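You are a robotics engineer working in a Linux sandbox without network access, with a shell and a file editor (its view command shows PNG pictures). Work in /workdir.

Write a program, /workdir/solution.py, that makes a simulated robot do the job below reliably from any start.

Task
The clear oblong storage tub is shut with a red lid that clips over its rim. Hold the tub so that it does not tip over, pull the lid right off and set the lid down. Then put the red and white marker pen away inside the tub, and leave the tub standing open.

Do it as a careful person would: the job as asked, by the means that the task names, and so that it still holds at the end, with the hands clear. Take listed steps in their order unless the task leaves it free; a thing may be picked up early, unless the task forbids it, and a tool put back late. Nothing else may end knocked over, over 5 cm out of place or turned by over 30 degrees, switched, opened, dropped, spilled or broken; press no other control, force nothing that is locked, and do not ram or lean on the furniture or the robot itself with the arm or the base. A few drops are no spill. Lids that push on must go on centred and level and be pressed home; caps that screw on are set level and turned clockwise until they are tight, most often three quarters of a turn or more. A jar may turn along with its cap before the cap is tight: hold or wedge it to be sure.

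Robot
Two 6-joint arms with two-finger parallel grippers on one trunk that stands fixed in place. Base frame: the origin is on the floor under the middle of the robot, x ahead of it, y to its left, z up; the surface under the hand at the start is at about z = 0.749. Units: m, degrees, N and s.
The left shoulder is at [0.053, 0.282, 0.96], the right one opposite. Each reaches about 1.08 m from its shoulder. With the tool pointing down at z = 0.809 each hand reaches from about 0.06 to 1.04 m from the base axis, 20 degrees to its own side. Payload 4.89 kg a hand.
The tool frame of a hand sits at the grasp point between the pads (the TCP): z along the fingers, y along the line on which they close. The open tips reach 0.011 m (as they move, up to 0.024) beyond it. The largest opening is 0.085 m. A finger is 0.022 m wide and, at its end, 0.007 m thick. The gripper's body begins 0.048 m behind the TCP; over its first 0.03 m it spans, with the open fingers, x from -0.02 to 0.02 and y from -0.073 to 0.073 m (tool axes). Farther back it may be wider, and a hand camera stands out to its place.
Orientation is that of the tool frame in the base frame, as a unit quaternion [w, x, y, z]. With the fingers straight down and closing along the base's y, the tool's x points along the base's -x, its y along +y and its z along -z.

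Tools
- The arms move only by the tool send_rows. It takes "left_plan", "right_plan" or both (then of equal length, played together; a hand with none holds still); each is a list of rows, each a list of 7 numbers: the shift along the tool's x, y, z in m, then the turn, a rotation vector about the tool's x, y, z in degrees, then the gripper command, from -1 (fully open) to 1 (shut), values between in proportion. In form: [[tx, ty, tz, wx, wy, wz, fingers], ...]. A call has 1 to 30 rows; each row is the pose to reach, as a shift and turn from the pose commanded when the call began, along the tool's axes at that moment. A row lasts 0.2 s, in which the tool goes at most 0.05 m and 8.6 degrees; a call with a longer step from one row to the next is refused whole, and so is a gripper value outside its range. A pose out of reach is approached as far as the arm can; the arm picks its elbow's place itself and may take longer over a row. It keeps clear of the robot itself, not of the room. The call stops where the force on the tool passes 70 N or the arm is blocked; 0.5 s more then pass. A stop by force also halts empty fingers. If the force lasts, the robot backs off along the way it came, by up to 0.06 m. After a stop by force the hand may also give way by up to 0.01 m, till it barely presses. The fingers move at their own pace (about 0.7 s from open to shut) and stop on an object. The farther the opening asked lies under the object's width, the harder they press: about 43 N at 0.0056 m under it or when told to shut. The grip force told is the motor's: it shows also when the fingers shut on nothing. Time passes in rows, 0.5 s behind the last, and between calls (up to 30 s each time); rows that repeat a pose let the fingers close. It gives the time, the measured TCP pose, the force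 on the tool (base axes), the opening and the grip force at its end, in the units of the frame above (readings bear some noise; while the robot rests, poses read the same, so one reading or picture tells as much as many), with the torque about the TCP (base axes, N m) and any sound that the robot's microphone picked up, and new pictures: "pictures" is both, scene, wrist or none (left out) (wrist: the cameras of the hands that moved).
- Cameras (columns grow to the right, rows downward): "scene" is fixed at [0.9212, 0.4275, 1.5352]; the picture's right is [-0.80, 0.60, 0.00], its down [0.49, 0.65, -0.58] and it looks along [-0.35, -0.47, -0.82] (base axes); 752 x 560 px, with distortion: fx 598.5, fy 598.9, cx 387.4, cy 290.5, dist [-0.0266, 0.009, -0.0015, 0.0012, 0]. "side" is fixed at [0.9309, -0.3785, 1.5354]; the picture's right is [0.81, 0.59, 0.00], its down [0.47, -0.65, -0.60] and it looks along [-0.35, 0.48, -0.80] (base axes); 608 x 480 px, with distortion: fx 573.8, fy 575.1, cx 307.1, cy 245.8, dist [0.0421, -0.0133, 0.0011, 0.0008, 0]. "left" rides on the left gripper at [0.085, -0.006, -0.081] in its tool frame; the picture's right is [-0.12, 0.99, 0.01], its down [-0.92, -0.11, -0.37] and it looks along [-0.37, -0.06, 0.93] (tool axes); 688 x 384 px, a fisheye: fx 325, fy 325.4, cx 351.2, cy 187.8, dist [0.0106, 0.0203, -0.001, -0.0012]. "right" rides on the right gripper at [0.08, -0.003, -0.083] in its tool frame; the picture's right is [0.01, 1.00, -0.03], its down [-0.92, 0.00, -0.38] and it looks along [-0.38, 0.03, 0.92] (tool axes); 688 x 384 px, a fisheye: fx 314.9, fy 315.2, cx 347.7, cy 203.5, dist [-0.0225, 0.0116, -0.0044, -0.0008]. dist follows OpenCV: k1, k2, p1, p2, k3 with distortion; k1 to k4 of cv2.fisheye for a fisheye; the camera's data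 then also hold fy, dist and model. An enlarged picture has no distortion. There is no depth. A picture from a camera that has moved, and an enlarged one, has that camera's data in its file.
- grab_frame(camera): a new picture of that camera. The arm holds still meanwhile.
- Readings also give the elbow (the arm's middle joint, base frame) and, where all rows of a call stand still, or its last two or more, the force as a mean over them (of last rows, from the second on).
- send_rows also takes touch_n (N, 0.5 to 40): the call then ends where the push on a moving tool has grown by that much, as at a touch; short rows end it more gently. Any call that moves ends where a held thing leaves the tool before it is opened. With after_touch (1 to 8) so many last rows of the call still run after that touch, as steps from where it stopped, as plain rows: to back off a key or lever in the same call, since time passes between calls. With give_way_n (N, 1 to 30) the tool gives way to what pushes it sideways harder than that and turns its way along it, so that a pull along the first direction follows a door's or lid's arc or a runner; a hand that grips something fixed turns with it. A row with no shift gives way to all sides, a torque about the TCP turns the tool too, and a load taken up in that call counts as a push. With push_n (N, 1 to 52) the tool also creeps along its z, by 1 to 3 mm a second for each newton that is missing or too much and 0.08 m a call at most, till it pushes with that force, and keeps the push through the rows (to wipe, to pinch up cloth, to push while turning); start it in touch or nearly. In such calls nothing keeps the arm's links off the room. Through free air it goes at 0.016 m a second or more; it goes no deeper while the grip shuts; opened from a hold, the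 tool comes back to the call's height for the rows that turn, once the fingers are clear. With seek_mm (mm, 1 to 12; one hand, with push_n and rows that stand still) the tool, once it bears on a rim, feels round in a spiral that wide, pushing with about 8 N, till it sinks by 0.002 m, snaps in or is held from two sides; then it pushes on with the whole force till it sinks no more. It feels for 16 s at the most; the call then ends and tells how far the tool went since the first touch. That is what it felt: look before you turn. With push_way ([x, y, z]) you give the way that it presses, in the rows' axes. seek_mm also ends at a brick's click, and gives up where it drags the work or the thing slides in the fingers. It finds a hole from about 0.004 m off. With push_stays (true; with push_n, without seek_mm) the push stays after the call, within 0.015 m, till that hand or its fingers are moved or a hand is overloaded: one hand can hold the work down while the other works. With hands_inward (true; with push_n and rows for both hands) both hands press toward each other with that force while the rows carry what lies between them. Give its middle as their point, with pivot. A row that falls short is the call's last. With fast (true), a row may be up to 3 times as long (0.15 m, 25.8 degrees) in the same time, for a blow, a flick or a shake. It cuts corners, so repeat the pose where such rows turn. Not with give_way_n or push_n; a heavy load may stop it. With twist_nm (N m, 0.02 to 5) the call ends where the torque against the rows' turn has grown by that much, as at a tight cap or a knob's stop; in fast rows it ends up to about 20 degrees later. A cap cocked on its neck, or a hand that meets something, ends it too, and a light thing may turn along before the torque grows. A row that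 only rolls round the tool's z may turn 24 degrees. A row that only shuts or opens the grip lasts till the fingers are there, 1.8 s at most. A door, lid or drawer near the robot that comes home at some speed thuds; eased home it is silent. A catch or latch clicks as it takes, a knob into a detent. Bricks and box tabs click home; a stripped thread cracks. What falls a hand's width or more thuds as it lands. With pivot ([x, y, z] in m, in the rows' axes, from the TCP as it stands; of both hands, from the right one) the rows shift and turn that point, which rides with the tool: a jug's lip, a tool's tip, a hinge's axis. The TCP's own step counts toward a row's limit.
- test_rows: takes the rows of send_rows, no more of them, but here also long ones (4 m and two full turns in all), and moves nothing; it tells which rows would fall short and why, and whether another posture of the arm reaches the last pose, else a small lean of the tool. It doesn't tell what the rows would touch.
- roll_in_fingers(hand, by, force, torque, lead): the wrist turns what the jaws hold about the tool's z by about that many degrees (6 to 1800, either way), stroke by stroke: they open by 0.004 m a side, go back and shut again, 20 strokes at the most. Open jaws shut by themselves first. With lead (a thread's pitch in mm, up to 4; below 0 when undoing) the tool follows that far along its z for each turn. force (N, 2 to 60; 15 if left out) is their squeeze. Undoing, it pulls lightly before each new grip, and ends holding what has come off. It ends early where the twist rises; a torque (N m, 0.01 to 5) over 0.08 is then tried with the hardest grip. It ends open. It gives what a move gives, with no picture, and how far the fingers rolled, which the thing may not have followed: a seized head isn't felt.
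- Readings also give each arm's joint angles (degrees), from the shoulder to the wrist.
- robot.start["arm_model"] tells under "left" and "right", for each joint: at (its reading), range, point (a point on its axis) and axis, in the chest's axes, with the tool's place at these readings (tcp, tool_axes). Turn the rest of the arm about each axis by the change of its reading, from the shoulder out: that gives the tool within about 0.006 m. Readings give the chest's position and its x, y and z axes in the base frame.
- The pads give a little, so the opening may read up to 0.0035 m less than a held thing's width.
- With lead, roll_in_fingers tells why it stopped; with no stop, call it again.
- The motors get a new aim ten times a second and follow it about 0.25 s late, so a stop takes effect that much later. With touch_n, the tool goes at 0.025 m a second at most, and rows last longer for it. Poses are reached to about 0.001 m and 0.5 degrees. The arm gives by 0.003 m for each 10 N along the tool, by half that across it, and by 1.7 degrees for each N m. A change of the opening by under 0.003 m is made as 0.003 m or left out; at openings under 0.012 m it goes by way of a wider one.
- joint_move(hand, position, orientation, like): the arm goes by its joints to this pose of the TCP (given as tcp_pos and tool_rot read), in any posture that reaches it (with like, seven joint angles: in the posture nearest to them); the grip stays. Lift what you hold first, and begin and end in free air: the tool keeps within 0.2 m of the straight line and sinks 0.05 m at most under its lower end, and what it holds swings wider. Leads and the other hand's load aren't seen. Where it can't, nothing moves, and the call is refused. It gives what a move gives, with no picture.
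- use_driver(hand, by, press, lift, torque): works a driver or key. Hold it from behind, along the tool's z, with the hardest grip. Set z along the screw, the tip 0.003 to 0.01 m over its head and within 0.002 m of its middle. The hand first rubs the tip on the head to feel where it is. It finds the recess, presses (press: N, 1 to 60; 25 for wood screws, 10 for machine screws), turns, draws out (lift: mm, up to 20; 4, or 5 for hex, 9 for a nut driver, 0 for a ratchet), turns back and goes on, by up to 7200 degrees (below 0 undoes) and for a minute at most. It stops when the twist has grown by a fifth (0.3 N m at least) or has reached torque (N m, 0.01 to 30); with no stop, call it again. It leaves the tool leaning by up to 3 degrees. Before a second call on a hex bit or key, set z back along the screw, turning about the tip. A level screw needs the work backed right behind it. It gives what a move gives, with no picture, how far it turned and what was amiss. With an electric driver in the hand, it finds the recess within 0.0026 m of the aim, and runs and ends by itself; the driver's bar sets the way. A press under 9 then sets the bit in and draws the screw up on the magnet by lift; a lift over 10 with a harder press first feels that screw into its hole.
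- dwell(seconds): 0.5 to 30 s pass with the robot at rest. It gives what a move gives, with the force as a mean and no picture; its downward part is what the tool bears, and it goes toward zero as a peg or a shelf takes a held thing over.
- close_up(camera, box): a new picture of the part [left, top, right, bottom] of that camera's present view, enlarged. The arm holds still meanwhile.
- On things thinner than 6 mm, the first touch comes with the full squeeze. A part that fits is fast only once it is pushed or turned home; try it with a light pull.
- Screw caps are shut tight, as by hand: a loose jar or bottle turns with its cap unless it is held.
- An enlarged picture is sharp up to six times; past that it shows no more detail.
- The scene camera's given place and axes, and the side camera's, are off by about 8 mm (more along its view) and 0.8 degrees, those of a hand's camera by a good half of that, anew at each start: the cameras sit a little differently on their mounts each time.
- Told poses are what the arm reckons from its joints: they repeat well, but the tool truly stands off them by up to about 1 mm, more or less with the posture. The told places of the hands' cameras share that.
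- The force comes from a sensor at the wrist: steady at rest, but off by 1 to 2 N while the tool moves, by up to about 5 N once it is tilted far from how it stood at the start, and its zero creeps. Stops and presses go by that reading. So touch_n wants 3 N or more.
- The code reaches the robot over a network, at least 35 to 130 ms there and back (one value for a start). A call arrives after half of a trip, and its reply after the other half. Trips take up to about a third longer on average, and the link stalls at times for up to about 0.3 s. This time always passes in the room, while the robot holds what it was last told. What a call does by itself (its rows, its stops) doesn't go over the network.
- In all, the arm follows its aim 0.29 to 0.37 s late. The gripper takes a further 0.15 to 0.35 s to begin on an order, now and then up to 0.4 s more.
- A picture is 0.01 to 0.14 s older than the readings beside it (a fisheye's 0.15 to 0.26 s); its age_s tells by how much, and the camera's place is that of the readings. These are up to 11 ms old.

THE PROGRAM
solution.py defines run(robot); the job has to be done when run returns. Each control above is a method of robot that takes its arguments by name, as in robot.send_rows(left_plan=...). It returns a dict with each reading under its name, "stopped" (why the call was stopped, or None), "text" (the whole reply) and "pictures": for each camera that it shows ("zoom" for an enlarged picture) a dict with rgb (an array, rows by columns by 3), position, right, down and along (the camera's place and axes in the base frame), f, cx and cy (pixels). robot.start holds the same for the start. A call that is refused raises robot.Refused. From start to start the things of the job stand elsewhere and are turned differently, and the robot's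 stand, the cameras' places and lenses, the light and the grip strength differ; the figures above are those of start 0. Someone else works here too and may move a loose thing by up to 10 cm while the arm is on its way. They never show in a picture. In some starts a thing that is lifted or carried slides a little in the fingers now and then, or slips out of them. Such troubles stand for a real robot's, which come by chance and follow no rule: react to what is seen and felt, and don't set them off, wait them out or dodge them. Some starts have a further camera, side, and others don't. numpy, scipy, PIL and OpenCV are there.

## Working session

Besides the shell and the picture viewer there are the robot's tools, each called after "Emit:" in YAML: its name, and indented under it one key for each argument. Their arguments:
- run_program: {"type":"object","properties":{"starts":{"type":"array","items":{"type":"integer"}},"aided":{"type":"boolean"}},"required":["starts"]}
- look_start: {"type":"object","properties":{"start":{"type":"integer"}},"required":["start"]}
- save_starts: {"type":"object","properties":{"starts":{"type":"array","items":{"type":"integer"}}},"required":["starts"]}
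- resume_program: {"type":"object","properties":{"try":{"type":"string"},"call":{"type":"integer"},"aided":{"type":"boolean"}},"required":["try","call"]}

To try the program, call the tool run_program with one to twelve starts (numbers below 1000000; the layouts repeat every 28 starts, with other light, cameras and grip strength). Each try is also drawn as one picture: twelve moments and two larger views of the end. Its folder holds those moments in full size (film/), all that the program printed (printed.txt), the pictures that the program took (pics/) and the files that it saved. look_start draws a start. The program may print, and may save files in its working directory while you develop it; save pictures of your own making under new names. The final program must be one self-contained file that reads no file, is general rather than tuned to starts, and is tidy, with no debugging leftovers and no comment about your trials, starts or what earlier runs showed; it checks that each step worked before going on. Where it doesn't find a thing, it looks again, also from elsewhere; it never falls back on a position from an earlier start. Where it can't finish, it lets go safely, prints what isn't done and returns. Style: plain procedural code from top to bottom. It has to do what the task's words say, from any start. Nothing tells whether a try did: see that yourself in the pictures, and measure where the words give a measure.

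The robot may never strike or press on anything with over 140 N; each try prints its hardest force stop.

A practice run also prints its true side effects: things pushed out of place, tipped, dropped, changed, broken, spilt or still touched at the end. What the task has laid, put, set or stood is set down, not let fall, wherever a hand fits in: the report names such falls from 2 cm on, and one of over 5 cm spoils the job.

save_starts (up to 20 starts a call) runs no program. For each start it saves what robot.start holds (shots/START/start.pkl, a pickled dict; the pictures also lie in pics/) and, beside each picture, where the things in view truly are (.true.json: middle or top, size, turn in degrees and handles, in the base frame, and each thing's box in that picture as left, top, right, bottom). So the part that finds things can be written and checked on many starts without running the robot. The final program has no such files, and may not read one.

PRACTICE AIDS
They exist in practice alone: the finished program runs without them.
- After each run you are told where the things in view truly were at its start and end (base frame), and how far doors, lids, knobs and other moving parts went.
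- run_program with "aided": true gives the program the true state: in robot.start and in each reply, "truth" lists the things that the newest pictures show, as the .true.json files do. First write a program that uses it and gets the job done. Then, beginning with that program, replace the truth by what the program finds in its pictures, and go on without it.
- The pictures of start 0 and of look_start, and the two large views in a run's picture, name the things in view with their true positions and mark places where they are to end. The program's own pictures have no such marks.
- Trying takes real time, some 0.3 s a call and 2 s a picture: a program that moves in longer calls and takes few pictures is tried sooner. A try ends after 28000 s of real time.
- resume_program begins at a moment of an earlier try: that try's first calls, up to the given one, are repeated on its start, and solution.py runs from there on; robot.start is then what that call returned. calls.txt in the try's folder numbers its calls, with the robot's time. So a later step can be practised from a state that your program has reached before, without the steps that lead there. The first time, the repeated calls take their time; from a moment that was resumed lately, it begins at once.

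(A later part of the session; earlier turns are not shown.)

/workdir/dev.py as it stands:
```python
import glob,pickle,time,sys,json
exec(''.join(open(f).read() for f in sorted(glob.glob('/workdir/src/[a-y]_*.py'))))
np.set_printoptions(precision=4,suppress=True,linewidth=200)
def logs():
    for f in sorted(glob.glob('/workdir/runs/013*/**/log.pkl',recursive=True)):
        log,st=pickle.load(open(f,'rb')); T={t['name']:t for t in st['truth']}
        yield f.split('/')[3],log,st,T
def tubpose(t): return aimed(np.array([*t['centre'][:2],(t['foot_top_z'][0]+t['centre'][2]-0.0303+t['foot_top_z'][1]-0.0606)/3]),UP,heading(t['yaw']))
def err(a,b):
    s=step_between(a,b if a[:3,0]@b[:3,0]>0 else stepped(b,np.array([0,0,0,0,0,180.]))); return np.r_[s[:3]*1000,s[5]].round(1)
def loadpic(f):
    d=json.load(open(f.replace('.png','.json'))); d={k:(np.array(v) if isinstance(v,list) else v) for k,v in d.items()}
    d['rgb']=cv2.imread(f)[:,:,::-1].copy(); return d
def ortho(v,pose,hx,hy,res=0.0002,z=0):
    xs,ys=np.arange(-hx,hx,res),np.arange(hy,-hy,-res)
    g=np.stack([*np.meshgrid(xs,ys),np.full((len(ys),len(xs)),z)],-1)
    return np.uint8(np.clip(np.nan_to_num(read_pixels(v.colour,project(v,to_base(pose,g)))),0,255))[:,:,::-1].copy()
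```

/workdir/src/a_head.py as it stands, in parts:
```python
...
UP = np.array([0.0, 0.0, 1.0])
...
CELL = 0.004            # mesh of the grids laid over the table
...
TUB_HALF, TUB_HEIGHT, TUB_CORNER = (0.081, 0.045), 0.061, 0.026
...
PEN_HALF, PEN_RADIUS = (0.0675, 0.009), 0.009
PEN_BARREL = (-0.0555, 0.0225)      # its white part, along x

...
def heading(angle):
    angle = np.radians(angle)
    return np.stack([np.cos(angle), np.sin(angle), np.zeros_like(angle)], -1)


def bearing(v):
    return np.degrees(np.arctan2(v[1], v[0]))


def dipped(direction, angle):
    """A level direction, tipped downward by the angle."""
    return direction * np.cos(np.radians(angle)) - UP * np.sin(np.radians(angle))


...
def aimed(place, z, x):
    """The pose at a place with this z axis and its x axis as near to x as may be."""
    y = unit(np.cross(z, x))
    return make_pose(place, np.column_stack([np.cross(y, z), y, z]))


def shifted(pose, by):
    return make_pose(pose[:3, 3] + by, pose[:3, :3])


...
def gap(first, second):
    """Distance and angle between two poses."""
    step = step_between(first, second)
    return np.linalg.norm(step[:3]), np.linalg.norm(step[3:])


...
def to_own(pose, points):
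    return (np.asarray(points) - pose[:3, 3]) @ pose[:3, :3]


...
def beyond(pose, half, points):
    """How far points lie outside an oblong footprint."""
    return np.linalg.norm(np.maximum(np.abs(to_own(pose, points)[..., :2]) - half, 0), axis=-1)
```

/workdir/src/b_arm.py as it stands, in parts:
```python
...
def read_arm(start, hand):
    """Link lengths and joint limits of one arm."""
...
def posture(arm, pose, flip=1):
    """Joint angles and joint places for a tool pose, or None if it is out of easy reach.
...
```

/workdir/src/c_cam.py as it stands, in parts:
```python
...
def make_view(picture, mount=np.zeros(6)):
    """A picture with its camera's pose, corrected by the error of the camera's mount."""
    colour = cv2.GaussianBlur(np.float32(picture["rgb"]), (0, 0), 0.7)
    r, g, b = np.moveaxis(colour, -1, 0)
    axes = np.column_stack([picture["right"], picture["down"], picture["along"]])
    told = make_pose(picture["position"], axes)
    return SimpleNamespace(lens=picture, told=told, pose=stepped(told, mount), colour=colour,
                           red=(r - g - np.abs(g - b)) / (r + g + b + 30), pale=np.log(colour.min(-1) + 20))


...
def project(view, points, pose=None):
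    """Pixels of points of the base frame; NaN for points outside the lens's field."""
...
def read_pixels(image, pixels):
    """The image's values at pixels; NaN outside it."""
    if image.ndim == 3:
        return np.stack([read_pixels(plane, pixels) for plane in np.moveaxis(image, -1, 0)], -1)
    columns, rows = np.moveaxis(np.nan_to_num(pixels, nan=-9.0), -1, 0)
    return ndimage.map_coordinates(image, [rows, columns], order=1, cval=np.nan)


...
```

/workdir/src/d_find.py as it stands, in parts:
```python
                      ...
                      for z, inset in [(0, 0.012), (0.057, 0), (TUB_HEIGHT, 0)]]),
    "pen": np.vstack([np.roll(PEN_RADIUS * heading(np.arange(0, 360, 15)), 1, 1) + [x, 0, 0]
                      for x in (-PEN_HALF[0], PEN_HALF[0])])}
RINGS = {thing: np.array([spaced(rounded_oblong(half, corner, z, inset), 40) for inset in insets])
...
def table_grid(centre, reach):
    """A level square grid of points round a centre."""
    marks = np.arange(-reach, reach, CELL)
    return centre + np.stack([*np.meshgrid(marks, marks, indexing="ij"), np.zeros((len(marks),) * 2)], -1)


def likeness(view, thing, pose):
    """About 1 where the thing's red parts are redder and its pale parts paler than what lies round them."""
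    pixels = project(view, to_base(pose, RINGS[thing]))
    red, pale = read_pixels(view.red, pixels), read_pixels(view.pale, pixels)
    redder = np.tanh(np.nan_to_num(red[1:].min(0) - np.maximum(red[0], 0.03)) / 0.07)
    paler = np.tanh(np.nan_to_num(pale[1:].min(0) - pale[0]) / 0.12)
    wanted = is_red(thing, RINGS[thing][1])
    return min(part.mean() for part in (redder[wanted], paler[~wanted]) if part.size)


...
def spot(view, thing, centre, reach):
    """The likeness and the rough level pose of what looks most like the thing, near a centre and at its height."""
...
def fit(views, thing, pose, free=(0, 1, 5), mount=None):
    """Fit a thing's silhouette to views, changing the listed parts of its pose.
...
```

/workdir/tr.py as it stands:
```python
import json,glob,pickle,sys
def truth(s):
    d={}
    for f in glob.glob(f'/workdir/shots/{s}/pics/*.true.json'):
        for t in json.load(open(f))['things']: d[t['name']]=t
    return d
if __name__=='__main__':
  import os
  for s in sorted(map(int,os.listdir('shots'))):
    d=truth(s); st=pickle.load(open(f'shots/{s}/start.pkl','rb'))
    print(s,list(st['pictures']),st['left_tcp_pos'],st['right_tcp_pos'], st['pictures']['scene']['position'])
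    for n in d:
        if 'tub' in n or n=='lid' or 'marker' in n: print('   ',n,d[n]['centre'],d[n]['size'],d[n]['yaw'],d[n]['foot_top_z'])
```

View /workdir/m0.png

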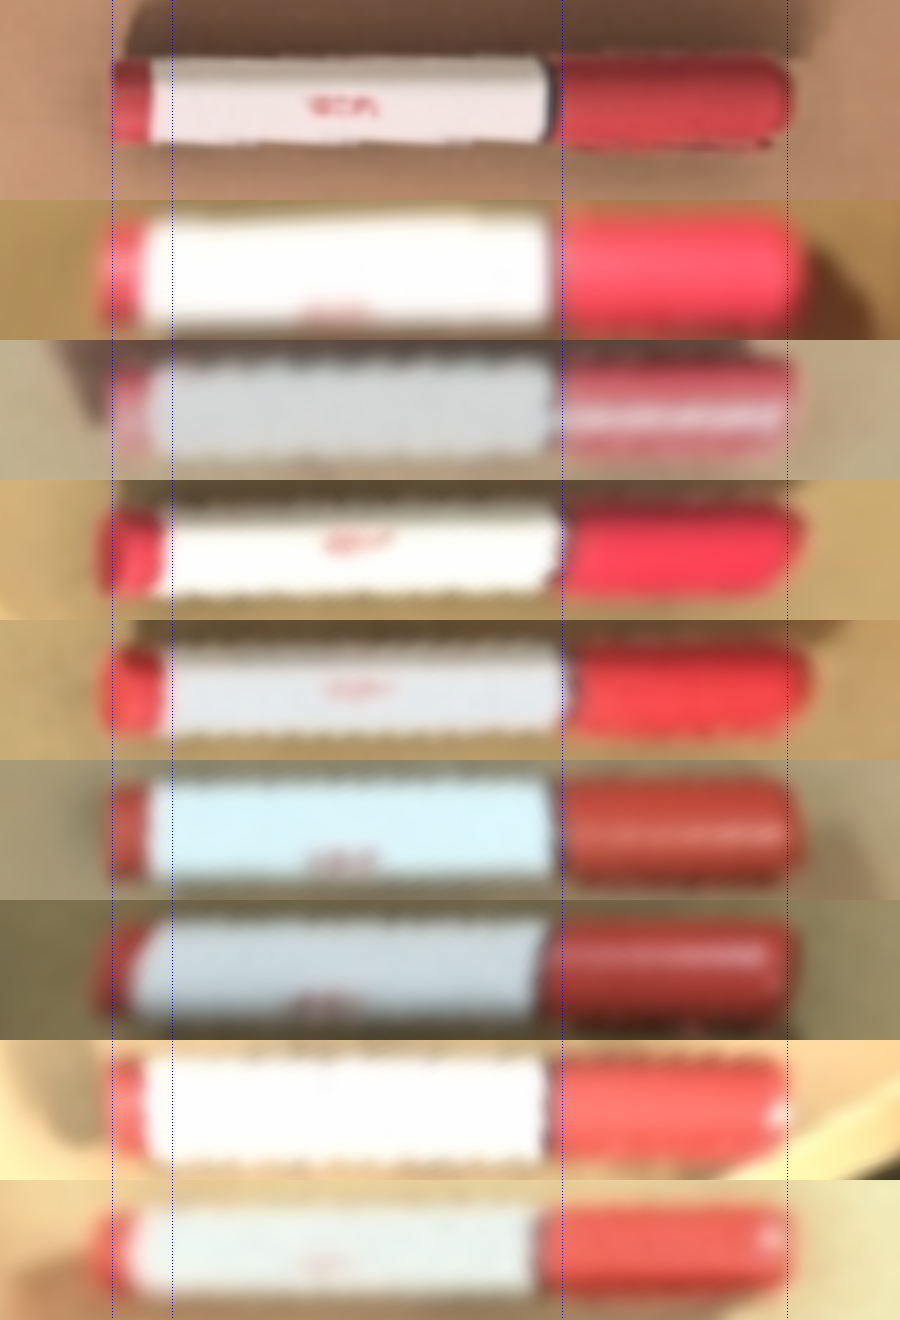

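```bash
cd /workdir && python - <<'E'
s=open('src/a_head.py').read()
s=s.replace("PEN_BARREL = (-0.0555, 0.0225) ","PEN_BARREL = (-0.0595, 0.0205) ")
open('src/a_head.py','w').write(s)
s=open('src/d_find.py').read()
s=s.replace('''    "pen": np.vstack([np.roll(PEN_RADIUS * heading(np.arange(0, 360, 15)), 1, 1) + [x, 0, 0]
                      for x in (-PEN_HALF[0], PEN_HALF[0])])}''','''    "pen": np.vstack([np.roll(radius * heading(np.arange(0, 360, 15)), 1, 1) + [x, 0, 0]
                      for x, radius in [(-PEN_HALF[0], 0.0083), (0.062, PEN_RADIUS), (PEN_HALF[0], 0.005)]])}''')
s=s.replace('''    red, pale = read_pixels(view.red, pixels), read_pixels(view.pale, pixels)
''','''    red, pale, grey = (read_pixels(image, pixels) for image in (view.red, view.pale, view.grey))
''')
s=s.replace('''    paler = np.tanh(np.nan_to_num(pale[1:].min(0) - pale[0]) / 0.12)
''','''    paler = np.tanh(np.nan_to_num(np.minimum(pale[1:].min(0) - pale[0], grey[2] - 0.6)) / 0.1)
''')
open('src/d_find.py','w').write(s)
s=open('src/c_cam.py').read()
s=s.replace('''                           red=(r - g - np.abs(g - b)) / (r + g + b + 30), pale=np.log(colour.min(-1) + 20))''','''                           red=(r - g - np.abs(g - b)) / (r + g + b + 30), pale=np.log(colour.min(-1) + 20),
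                           grey=(colour.min(-1) + 20) / (colour.max(-1) + 20))''')
open('src/c_cam.py','w').write(s)
E
cat > t.py <<'E'
from dev import *
from tr import truth
for s in range(14):
    st=pickle.load(open(f'shots/{s}/start.pkl','rb')); T=truth(s); p=T['marker pen']; pp=aimed(np.array(p['centre']),UP,heading(p['yaw']))
    out=[]
    for cam,pic in st['pictures'].items():
        v=make_view(pic); sc,po=spot(v,'pen',np.array([0.65,0,0.759]),0.85); f,_,sh=fit([v],'pen',po)
        out.append(f"{cam} {sc:.2f}/{sh:.2f} {round(gap(pp,po)[0]*1000)}")
    print(s,' | '.join(out))
for name,log,st,T in logs():
    for tag,pic,tr,tp in log:
        if tag=='strip':
            p=[t for t in tr if t['name']=='marker pen'][0]; pp=aimed(np.array(p['centre']),UP,heading(p['yaw']))
            v=make_view(pic); sc,po=spot(v,'pen',np.array([0.65,0,p['centre'][2]]),0.6); f,_,sh=fit([v],'pen',po)
            print(name,round(sc,2),err(pp,po),err(pp,f),round(sh,2))
E
python t.py
```

```text
0 scene 0.93/0.97 12 | right 0.87/0.99 6 | left 0.87/1.00 16 | side 0.41/0.91 16
1 scene 0.63/0.93 33 | right 0.82/0.95 9 | left 0.60/0.78 20 | side 0.83/0.81 11
2 scene 0.87/0.87 24 | right 0.85/0.94 16 | left 0.77/0.67 9 | side 0.87/0.99 11
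3 scene 0.82/0.96 41 | right 0.79/0.88 9 | left 0.78/0.97 19 | side 0.87/0.92 12
4 scene 0.97/0.98 12 | right 0.94/0.78 6 | left 0.85/0.99 8 | side 0.96/0.95 5
5 scene 0.98/0.98 25 | right 0.81/0.93 5 | left 0.75/0.98 13 | side 0.86/0.98 9
6 scene 0.84/0.93 7 | right 0.62/0.42 677 | left 0.55/0.80 13 | side 0.87/0.97 14
7 scene 0.87/0.97 10 | right 0.87/0.96 10 | left 0.87/0.90 14 | side 0.89/0.98 13
8 scene 0.85/0.97 29 | right 0.77/0.96 18 | left 0.75/0.99 12 | side 0.83/0.90 13
9 scene 0.94/0.92 18 | right 0.90/0.99 12 | left 0.89/1.00 11 | side 0.97/0.97 14
10 scene 0.81/0.84 8 | right 0.78/0.73 6 | left 0.85/0.98 9 | side 0.85/0.92 18
11 scene 0.81/0.88 12 | right 0.80/0.91 9 | left 0.91/0.93 18 | side 0.75/0.80 23
12 scene 0.84/0.85 16 | right 0.81/0.88 11 | left 0.69/1.00 16 | side 0.77/0.97 13
13 scene 0.84/0.88 29 | right 0.73/1.00 10 | left 0.95/0.98 9 | side 0.41/0.38 57
013_start0 0.83 [-1.6 -8.1  0.   1. ] [-0.8 -3.   0.  -0.4] 0.96
013_start1 0.73 [-6.2  1.   0.   5. ] [-4.1 -1.1  0.  -0.8] 0.98
013_start33 0.92 [-1.5 -1.5  0.  -4. ] [-1.4 -0.4  0.  -0. ] 0.99
013_start36 0.9 [ 2.4  1.2  0.  -3. ] [-0.3  3.8  0.  -0.9] 1.0
013_start38 0.8 [-6.8  5.7  0.  -1. ] [-3.8  1.8  0.  -0.5] 1.0
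013_start41 0.9 [-3.9  0.9  0.  -6. ] [-1.6  0.6  0.  -0.8] 0.97
013_start6 0.87 [-4.6 -5.8  0.   1. ] [-4.4 -1.8  0.   0.2] 0.97
013_start7 0.85 [-11.3   0.1   0.   -2.5] [-4.8 -0.3  0.  -0.6] 0.96
```

```bash
cd /workdir && cat > src/e_map.py <<'E'
# ---------------------------------------------------------------- the room on the table

def roughness(view, grid):
    """How fast hue and brightness change across a grid in the table's plane; NaN where it is not seen."""
    colour = np.log(read_pixels(cv2.GaussianBlur(view.colour, (0, 0), 1.0), project(view, grid)) + 20)
    colour -= 0.7 * colour.mean(-1, keepdims=True)
    return np.sqrt(sum((slope ** 2).sum(-1) for slope in np.gradient(colour, axis=(0, 1))))


def front_edge(grid, rough, tub):
    """The sharpest straight line in front of the tub, as a pose with x into the table."""
    own = to_own(tub, grid)
    near = np.linalg.norm(own, axis=-1) < 0.4
    sharp, seen = np.nansum(np.minimum(rough, 0.1), 0)[near], np.isfinite(rough).sum(0)[near]
    bins = np.arange(-0.3, -0.05, CELL)
    lines = []
    for angle in np.arange(-50, 50, 0.5):
        depth = own[near] @ heading(angle)
        means = np.histogram(depth, bins, weights=sharp)[0] / (np.histogram(depth, bins, weights=seen)[0] + 50)
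        lines.append((means.max(), angle, bins[means.argmax()] + CELL / 2))
    _, angle, depth = max(lines)
    return tub @ aimed(depth * heading(angle), UP, heading(angle))


def chart_table(views, tub, pen):
    """Find the table's edge, and the bare table as the smooth surface that the tub stands on.

    Tub and pen are left out of the chart; all else that is not seen to be bare counts as clutter.
    """
    grid = table_grid(tub[:3, 3], 0.7)
    rough = np.array([roughness(view, grid) for view in views])
    edge = front_edge(grid, rough, tub)
    depth = to_own(edge, grid)[..., 0]
    from_tub = beyond(tub, TUB_HALF, grid)
    bare = (depth < 0.03) | (from_tub < 0.04) | (beyond(pen, PEN_HALF, grid) < 0.015)
    for smooth in rough < 0.02:
        patches, _ = ndimage.label(ndimage.binary_opening(smooth & (depth > 0.01) & (from_tub > 0.04)))
        sizes = np.bincount(patches[from_tub < 0.15], minlength=patches.max() + 1)
        bare |= ndimage.binary_dilation((patches > 0) & (sizes[patches] > 350), iterations=2)
    clumps, _ = ndimage.label(ndimage.binary_opening(~bare))
    clutter = (clumps > 0) & (np.bincount(clumps.ravel())[clumps] > 40)
    return SimpleNamespace(edge=edge, corner=grid[0, 0], room=CELL * ndimage.distance_transform_edt(~clutter))


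def room_at(table, points):
    """How far, seen from above, points lie from the clutter."""
    return np.nan_to_num(read_pixels(table.room.T, (points - table.corner)[..., :2] / CELL), nan=0.5)


E
cat > t.py <<'E'
from dev import *
ims=[]
for name,log,st,T in logs():
    vs=[make_view(pic) for tag,pic,tr,tp in log if tag!='pre']
    tr={t['name']:t for l in log[:4] for t in l[2]}
    tub=tubpose(tr['trimmings tub']); p=tr['marker pen']; pen=aimed(np.array(p['centre']),UP,heading(p['yaw']))
    t=time.time(); tb=chart_table(vs,tub,pen); print(name,round(time.time()-t,1),bearing(tb.edge[:3,0]).round(1),to_own(tb.edge,tub[:3,3]))
    g=table_grid(tub[:3,3],0.7)
    im=np.uint8(np.nan_to_num(read_pixels(vs[3].colour,project(vs[3],g))))[:,:,::-1].copy()
    im[tb.room==0]=im[tb.room==0]//2+np.uint8([100,0,0]); im[np.abs(to_own(tb.edge,g)[...,0])<0.002]=(0,255,0)
    r=np.uint8(np.clip(np.nan_to_num(roughness(vs[3],g))/0.04*255,0,255))
    ims.append(np.hstack([im,np.dstack([r]*3)])[:270])
cv2.imwrite('m0.png',cv2.resize(np.vstack([np.hstack(ims[k:k+2]) for k in range(0,8,2)]),None,fx=1.35,fy=1.35))
E
python t.py
```

```text
013_start0 0.3 -46.5 [ 0.082 -0.     0.   ]
013_start1 0.3 -45.5 [ 0.082 -0.     0.   ]
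013_start33 0.3 -45.0 [ 0.086 -0.     0.   ]
013_start36 0.3 -42.0 [ 0.086 -0.     0.   ]
013_start38 0.3 -51.0 [ 0.082 -0.     0.   ]
013_start41 0.3 -44.0 [ 0.074 -0.     0.   ]
013_start6 0.3 -45.0 [0.074 0.    0.   ]
013_start7 0.3 -41.0 [ 0.086 -0.     0.   ]
```

View /workdir/m0.png

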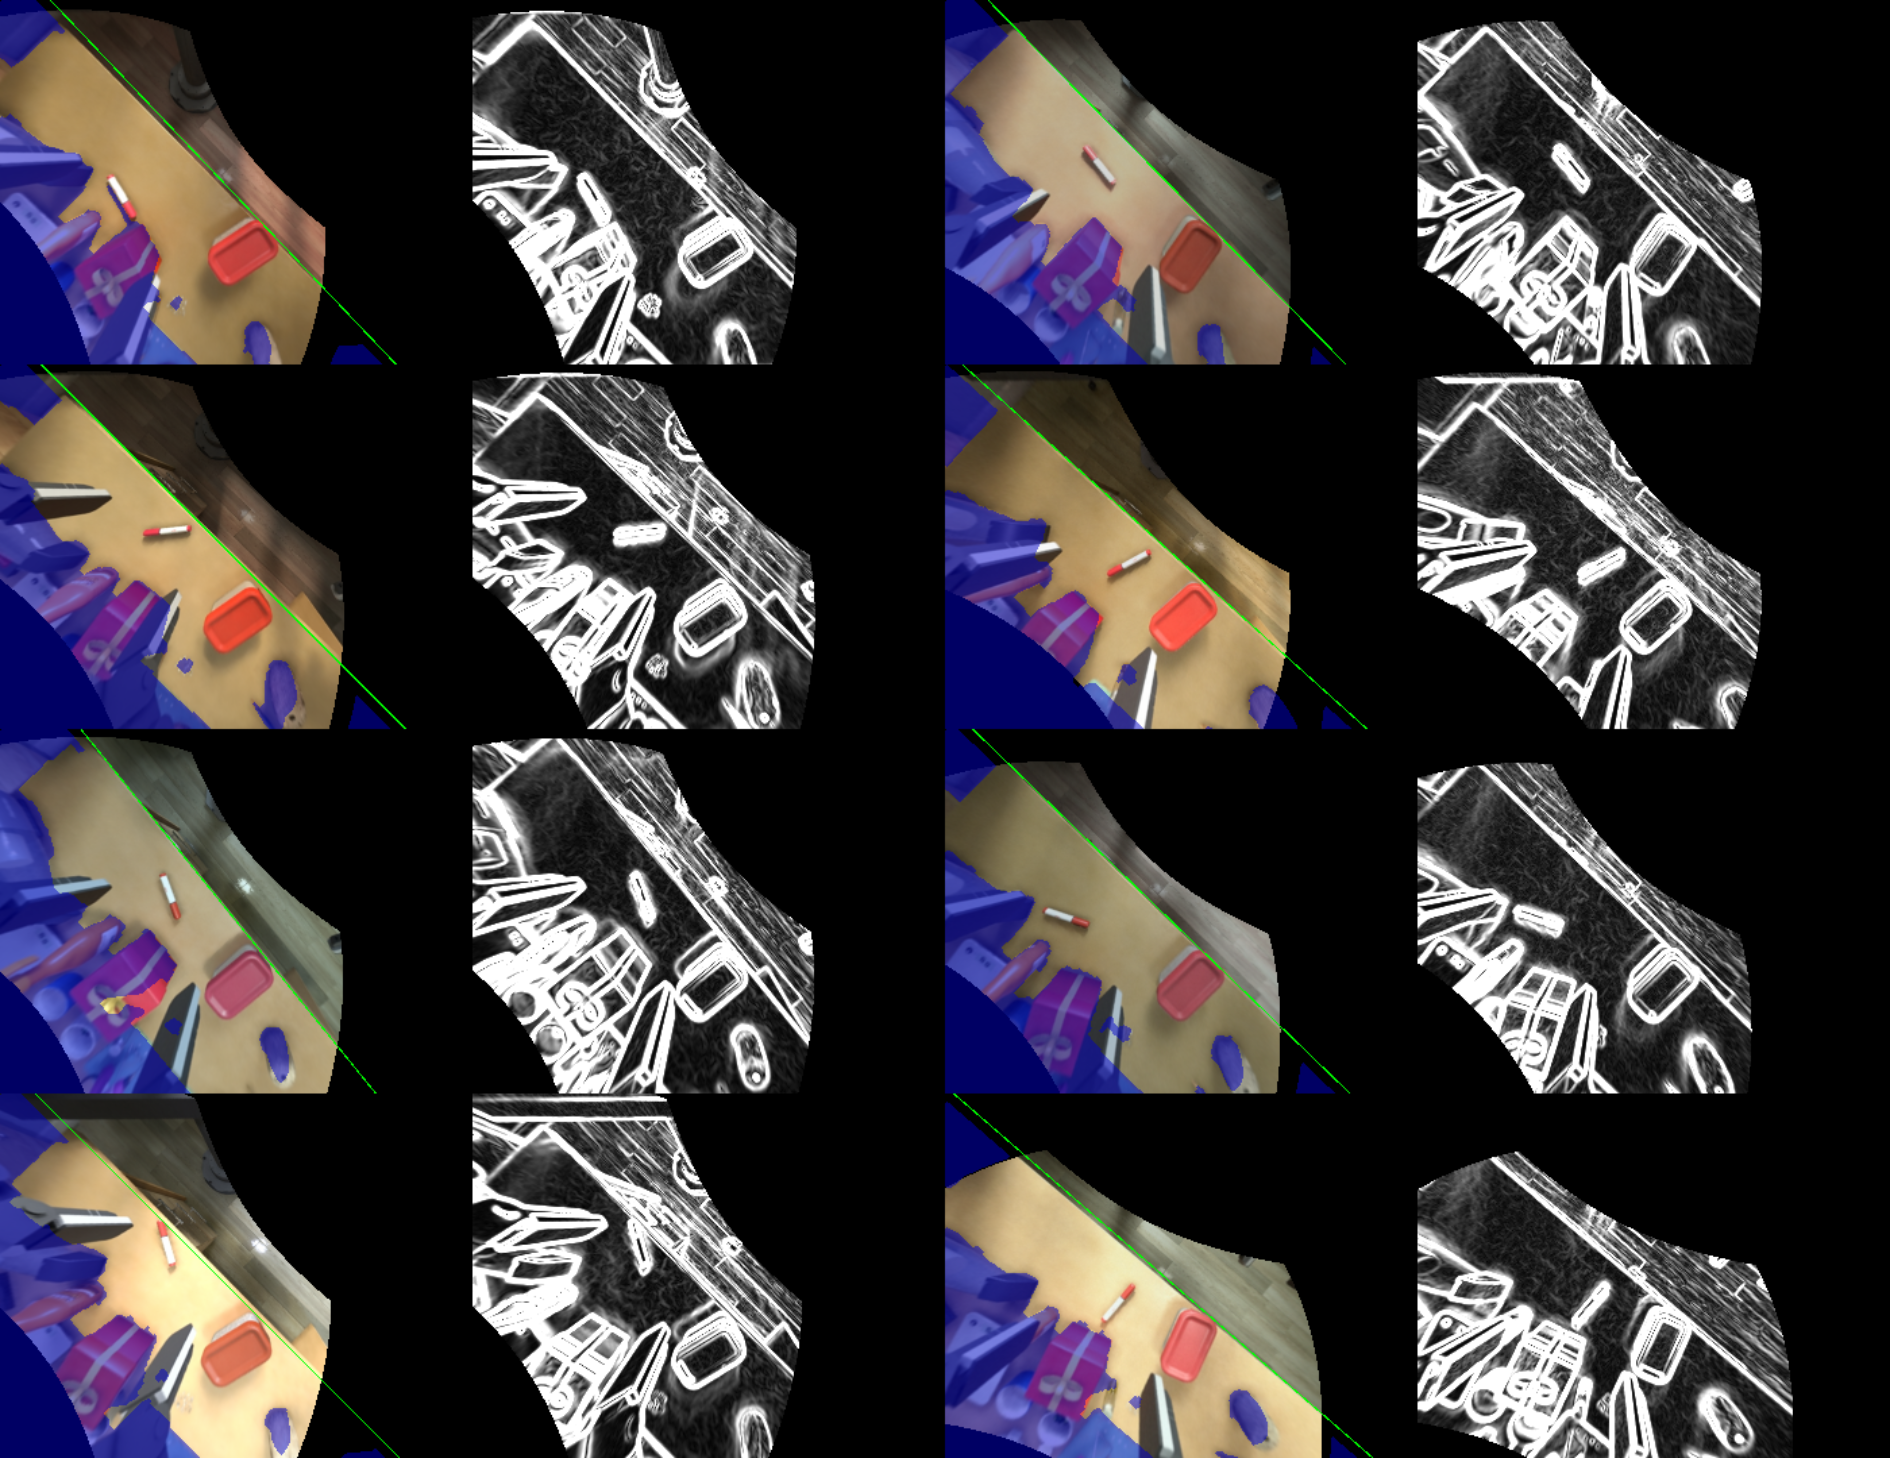

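```bash
cd /workdir && cat > t.py <<'E'
from dev import *
from tr import truth
for s in range(14):
    st=pickle.load(open(f'shots/{s}/start.pkl','rb')); T=truth(s); tub=tubpose(T['trimmings tub']); c,a,b=tub[:3,3],tub[:3,0],tub[:3,1]
    L=read_arm(st,'left'); R=read_arm(st,'right')
    if s==0: print(L,R)
    lim=L.limits.copy(); L.limits=L.limits*0+[-999,999]; R.limits=L.limits
    hold=aimed(c-0.05*a+0.02*UP,dipped(a,24),UP)
    if s in(0,2,4,6,7,9,10):
      for flip in(-1,1):
        print(s,flip,[None if (p:=posture(L,q,flip)) is None else np.delete(p.joints,2).round().astype(int).tolist() for q in (hold,shifted(hold,-0.075*a),shifted(hold,-0.095*a+0.06*UP),shifted(hold,-0.095*a+0.16*UP))])
      z=dipped(b,30); g=aimed(c-0.043*b+0.0595*UP-0.0175*z,z,-a)
      for flip in(-1,1):
        p=posture(R,g,flip); print('    R',flip,None if p is None else (np.delete(p.joints,2).round(),to_own(tub,p.wrist),to_own(tub,p.knuckle),to_own(tub,p.cuff)))
E
python t.py
```

```text
namespace(base=array([0.0603, 0.4199, 0.9601]), offset=np.float64(-0.13402642144422397), upper=np.float64(0.42500039292843916), fore=np.float64(0.39200397702528755), link=np.float64(0.09996921598732486), tool=np.float64(0.24208651999784317), limits=array([[-170.,  170.],
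       [ -95.,  112.],
       [   0.,    0.],
       [   2.,  164.],
       [ -66.,  273.],
       [-170.,  170.],
       [-175.,  175.]])) namespace(base=array([ 0.0599, -0.4201,  0.9601]), offset=np.float64(0.1340073314411696), upper=np.float64(0.4249771001676335), fore=np.float64(0.39202418239828135), link=np.float64(0.10006217600607202), tool=np.float64(0.242088449998152), limits=array([[-170.,  170.],
       [ -95.,  112.],
       [   0.,    0.],
       [   2.,  164.],
       [ -66.,  273.],
       [-170.,  170.],
       [-175.,  175.]]))
0 -1 [[-9, 61, 65, -12, -33, -42], [-16, 59, 73, -15, -29, -53], [-18, 53, 75, -22, -28, -56], [-18, 45, 72, -32, -28, -56]]
0 1 [[-9, 63, 93, 198, 33, 138], [-16, 58, 102, 195, 29, 127], [-18, 49, 107, 187, 28, 124], [-18, 37, 109, 176, 28, 124]]
    R -1 (array([ 27.,  61.,  50.,  -9., -85., -93.]), array([-0.    , -0.2678,  0.1893]), array([ 0.0054, -0.2179,  0.2758]), array([ 0.1386, -0.2321,  0.2758]))
    R 1 (array([ 27.,  64.,  76., 199.,  85.,  87.]), array([-0.    , -0.2678,  0.1893]), array([-0.0054, -0.3178,  0.1028]), array([ 0.1279, -0.3321,  0.1028]))
2 -1 [[-18, 68, 52, -30, -28, -57], [-25, 66, 59, -37, -25, -71], [-27, 61, 61, -44, -25, -75], [-27, 54, 59, -53, -25, -75]]
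2 1 [[-18, 61, 91, 181, 28, 123], [-25, 56, 99, 172, 25, 109], [-27, 47, 102, 163, 25, 105], [-27, 36, 102, 152, 25, 105]]
    R -1 None
    R 1 (array([ 33.,  74.,  51., 185.,  90.,  90.]), array([-0.    , -0.2678,  0.1893]), array([ 0.0003, -0.3178,  0.1027]), array([ 0.1343, -0.317 ,  0.1027]))
4 -1 [[0, 61, 63, -1, -45, -26], [-6, 55, 76, 3, -41, -31], [-8, 48, 79, -2, -40, -33], [-8, 41, 76, -13, -40, -33]]
4 1 [[0, 67, 84, 206, 45, 154], [-6, 63, 96, 211, 41, 149], [-8, 54, 102, 207, 40, 147], [-8, 42, 104, 197, 40, 147]]
    R -1 (array([  17.,   60.,   52.,  -10.,  -70., -102.]), array([-0.    , -0.2677,  0.1893]), array([ 0.0205, -0.2188,  0.274 ]), array([ 0.1441, -0.2707,  0.274 ]))
    R 1 (array([ 17.,  62.,  78., 199.,  70.,  78.]), array([-0.    , -0.2677,  0.1893]), array([-0.0205, -0.3167,  0.1045]), array([ 0.1031, -0.3685,  0.1045]))
6 -1 [[-7, 59, 69, -9, -34, -42], [-14, 57, 77, -12, -29, -52], [-16, 51, 79, -19, -28, -56], [-16, 43, 76, -30, -28, -56]]
6 1 [[-7, 62, 96, 200, 34, 138], [-14, 58, 105, 197, 29, 128], [-16, 49, 110, 190, 28, 124], [-16, 36, 112, 178, 28, 124]]
    R -1 (array([ 26.,  55.,  62.,  -3., -86., -92.]), array([-0.    , -0.2678,  0.1893]), array([ 0.0041, -0.2178,  0.2759]), array([ 0.1377, -0.2289,  0.2759]))
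    R 1 (array([ 26.,  60.,  84., 205.,  86.,  88.]), array([-0.    , -0.2678,  0.1893]), array([-0.0041, -0.3178,  0.1027]), array([ 0.1294, -0.3288,  0.1027]))
7 -1 [[1, 51, 82, 17, -69, -10], [-2, 44, 97, 25, -66, -12], [-3, 36, 100, 20, -65, -12], [-3, 27, 96, 7, -65, -12]]
7 1 [[1, 64, 94, 222, 69, 170], [-2, 61, 107, 232, 66, 168], [-3, 52, 114, 229, 65, 168], [-3, 38, 116, 218, 65, 168]]
    R -1 None
    R 1 (array([ 16.,  68.,  61., 178.,  49.,  60.]), array([ 0.    , -0.2678,  0.1893]), array([-0.0504, -0.3109,  0.1145]), array([ 0.0367, -0.4128,  0.1145]))
9 -1 [[-65, 36, 128, 25, -32, -45], [-81, 43, 133, 8, -25, -76], [-87, 35, 135, -8, -24, -89], [-87, 17, 135, -27, -24, -89]]
9 1 [[-65, 65, 143, 248, 32, 135], [-81, 67, 156, 236, 25, 104], None, None]
    R -1 None
    R 1 None
10 -1 [[7, 61, 60, 0, -51, -21], [2, 54, 76, 6, -47, -24], [1, 48, 78, 2, -46, -25], [1, 40, 75, -9, -46, -25]]
10 1 [[7, 68, 80, 206, 51, 159], [2, 63, 93, 213, 47, 156], [1, 55, 99, 210, 46, 155], [1, 43, 101, 200, 46, 155]]
    R -1 (array([  10.,   54.,   63.,   -6.,  -65., -106.]), array([-0.    , -0.2677,  0.1892]), array([ 0.0272, -0.2196,  0.2725]), array([ 0.1438, -0.2856,  0.2725]))
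    R 1 (array([ 10.,  58.,  87., 202.,  65.,  74.]), array([-0.    , -0.2677,  0.1892]), array([-0.0272, -0.3158,  0.106 ]), array([ 0.0893, -0.3818,  0.106 ]))
```

```bash
cd /workdir && sed -n '/^def run/,$p' runs/012_start3/solution.py; echo ------; sed -n '/^def run/,$p' runs/009_start3/solution.py; echo -----; sed -n '/^def run/,$p' runs/008_start3/solution.py
```

```text
def run(robot):
    begin(robot)
    CAMS.update(robot.start['pictures'])
    A={h:read_arm(robot.start,h) for h in('left','right')}; print(A['left'])
    print(solve_arm(A['right'],*pose('right'),1),S['now']['right_joint angles'])
    t=truth('trimmings tub'); z0=t['foot_top_z'][0]; c=np.array([*t['centre'][:2],z0]); a=heading(t['yaw']); b=np.cross(UP,a)
    R=frame(a-UP*np.tan(np.radians(20)),UP)
    jmove('left',c-a*0.2+UP*0.2,R,[0,50,0,80,40,-40,0])
    q=c+b*0.14+a*0.04
    move('left',q+UP*0.15,R)
    for tilt in (12,20,26,32):
        R=frame(a-UP*np.tan(np.radians(tilt)),UP)
        move('left',q+UP*0.075,R); print(solve_arm(A['left'],q+UP*0.075,R,-1),S['now']['left_joint angles'])
        move('left',q+UP*0.015,R,step=0.002,touch_n=5); print(tilt,pose('left')[0][2]-z0,S['now']['left_force'],S['now']['stopped'])
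        if tilt==20: zoom('scene',q-a*0.07+UP*0.04,0.1)
        move('left',q+UP*0.075,R)
------
def run(robot):
    begin(robot)
    CAMS['scene']=robot.grab_frame(camera='scene')['pictures']['scene']
    c=np.array([0.817,0.216,0.757]); a=heading(-47); b=np.cross(UP,a)
    z=unit(b-UP*np.tan(np.radians(38))); R=frame(z,-a)
    tip=c-b*0.19
    move('right',tip+UP*0.11-z*0.0225,R)
    move('right',tip+UP*0.035-z*0.0225,R)
    move('right',tip+UP*0.005-z*0.0225,R,step=0.0015,touch_n=4); brief('down'); print(pose('right')[0]+z*0.0225-tip)
    tell(robot.grab_frame(camera='right'))
    p,R=pose('right')
    S['grip']['right']=cmd(0.032)
    up=R[:,1]*np.sign(R[2,1])
    rel('right',p,R,[(p+UP*0.002,R),(p+up*0.006+UP*0.001,R),(p+up*0.006+UP*0.001,R),(p+up*0.006+UP*0.001,R)]); brief('open')
    tell(robot.grab_frame(camera='right'))
    move('right',pose('right')[0]-b*0.03,R,step=0.003); brief('back')
    tell(robot.grab_frame(camera='right'))
    move('right',pose('right')[0]+UP*0.15,R)
    move('right',np.array([0.35,-0.4,1.1]),frame(-UP,-heading(0)))
    grip('left',0.085)
    move('left',pose('left')[0]-a*0.1,step=0.01)
    tell(robot.grab_frame(camera='left'))
    move('left',pose('left')[0]-a*0.05+UP*0.2)
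    jmove('left',c-a*0.04+UP*0.22,frame(-UP,-a),[0,30,0,80,110,90,0]); show('above')
    tell(robot.grab_frame(camera='left'))
    pen=np.array([0.529,-0.155,0.757]); Rp=frame(-UP,-heading(-80))
    S['grip']['left']=cmd(0.045)
    move('left',pen+UP*0.2,Rp); show('pen')
    robot.grab_frame(camera='left')
    move('left',pen+UP*0.07,Rp)
    robot.grab_frame(camera='left')
    move('left',pen+UP*0.026,Rp,step=0.004,touch_n=4)
    grip('left',0); show('grip')
    move('left',pen+UP*0.15,Rp)
    Rt=frame(-UP,-a)
    move('left',c+UP*0.18,Rt); tell(robot.grab_frame(camera='left'))
    move('left',c+UP*0.07,Rt)
    move('left',c+UP*0.025,Rt,step=0.0015,touch_n=3); show('in'); tell(robot.grab_frame(camera='left')); zoom('scene',c+UP*0.05,0.12)
    move('left',pose('left')[0]+UP*0.003,Rt)
    grip('left',0.024); show('open'); tell(robot.grab_frame(camera='left'))
    move('left',c+UP*0.2,Rt); tell(robot.grab_frame(camera='left'))
-----
def run(robot):
    begin(robot)
    c=np.array([0.817,0.216,0.757]); a=heading(-47); b=np.cross(UP,a)
    p,R=pose('right'); piv=c+b*0.046+UP*0.061
    for k in range(10):
        p,R=rel('right',p,R,[about(p,R,piv,-a,2)]); brief('peel %d'%k)
        if k%5==4: tell(robot.grab_frame(camera='left'))
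    for k in range(10):
        p,R=rel('right',p,R,[(p+UP*0.003+b*0.001,R)]); brief('lift %d'%k)
        if k%5==4: tell(robot.grab_frame(camera='left'))
```

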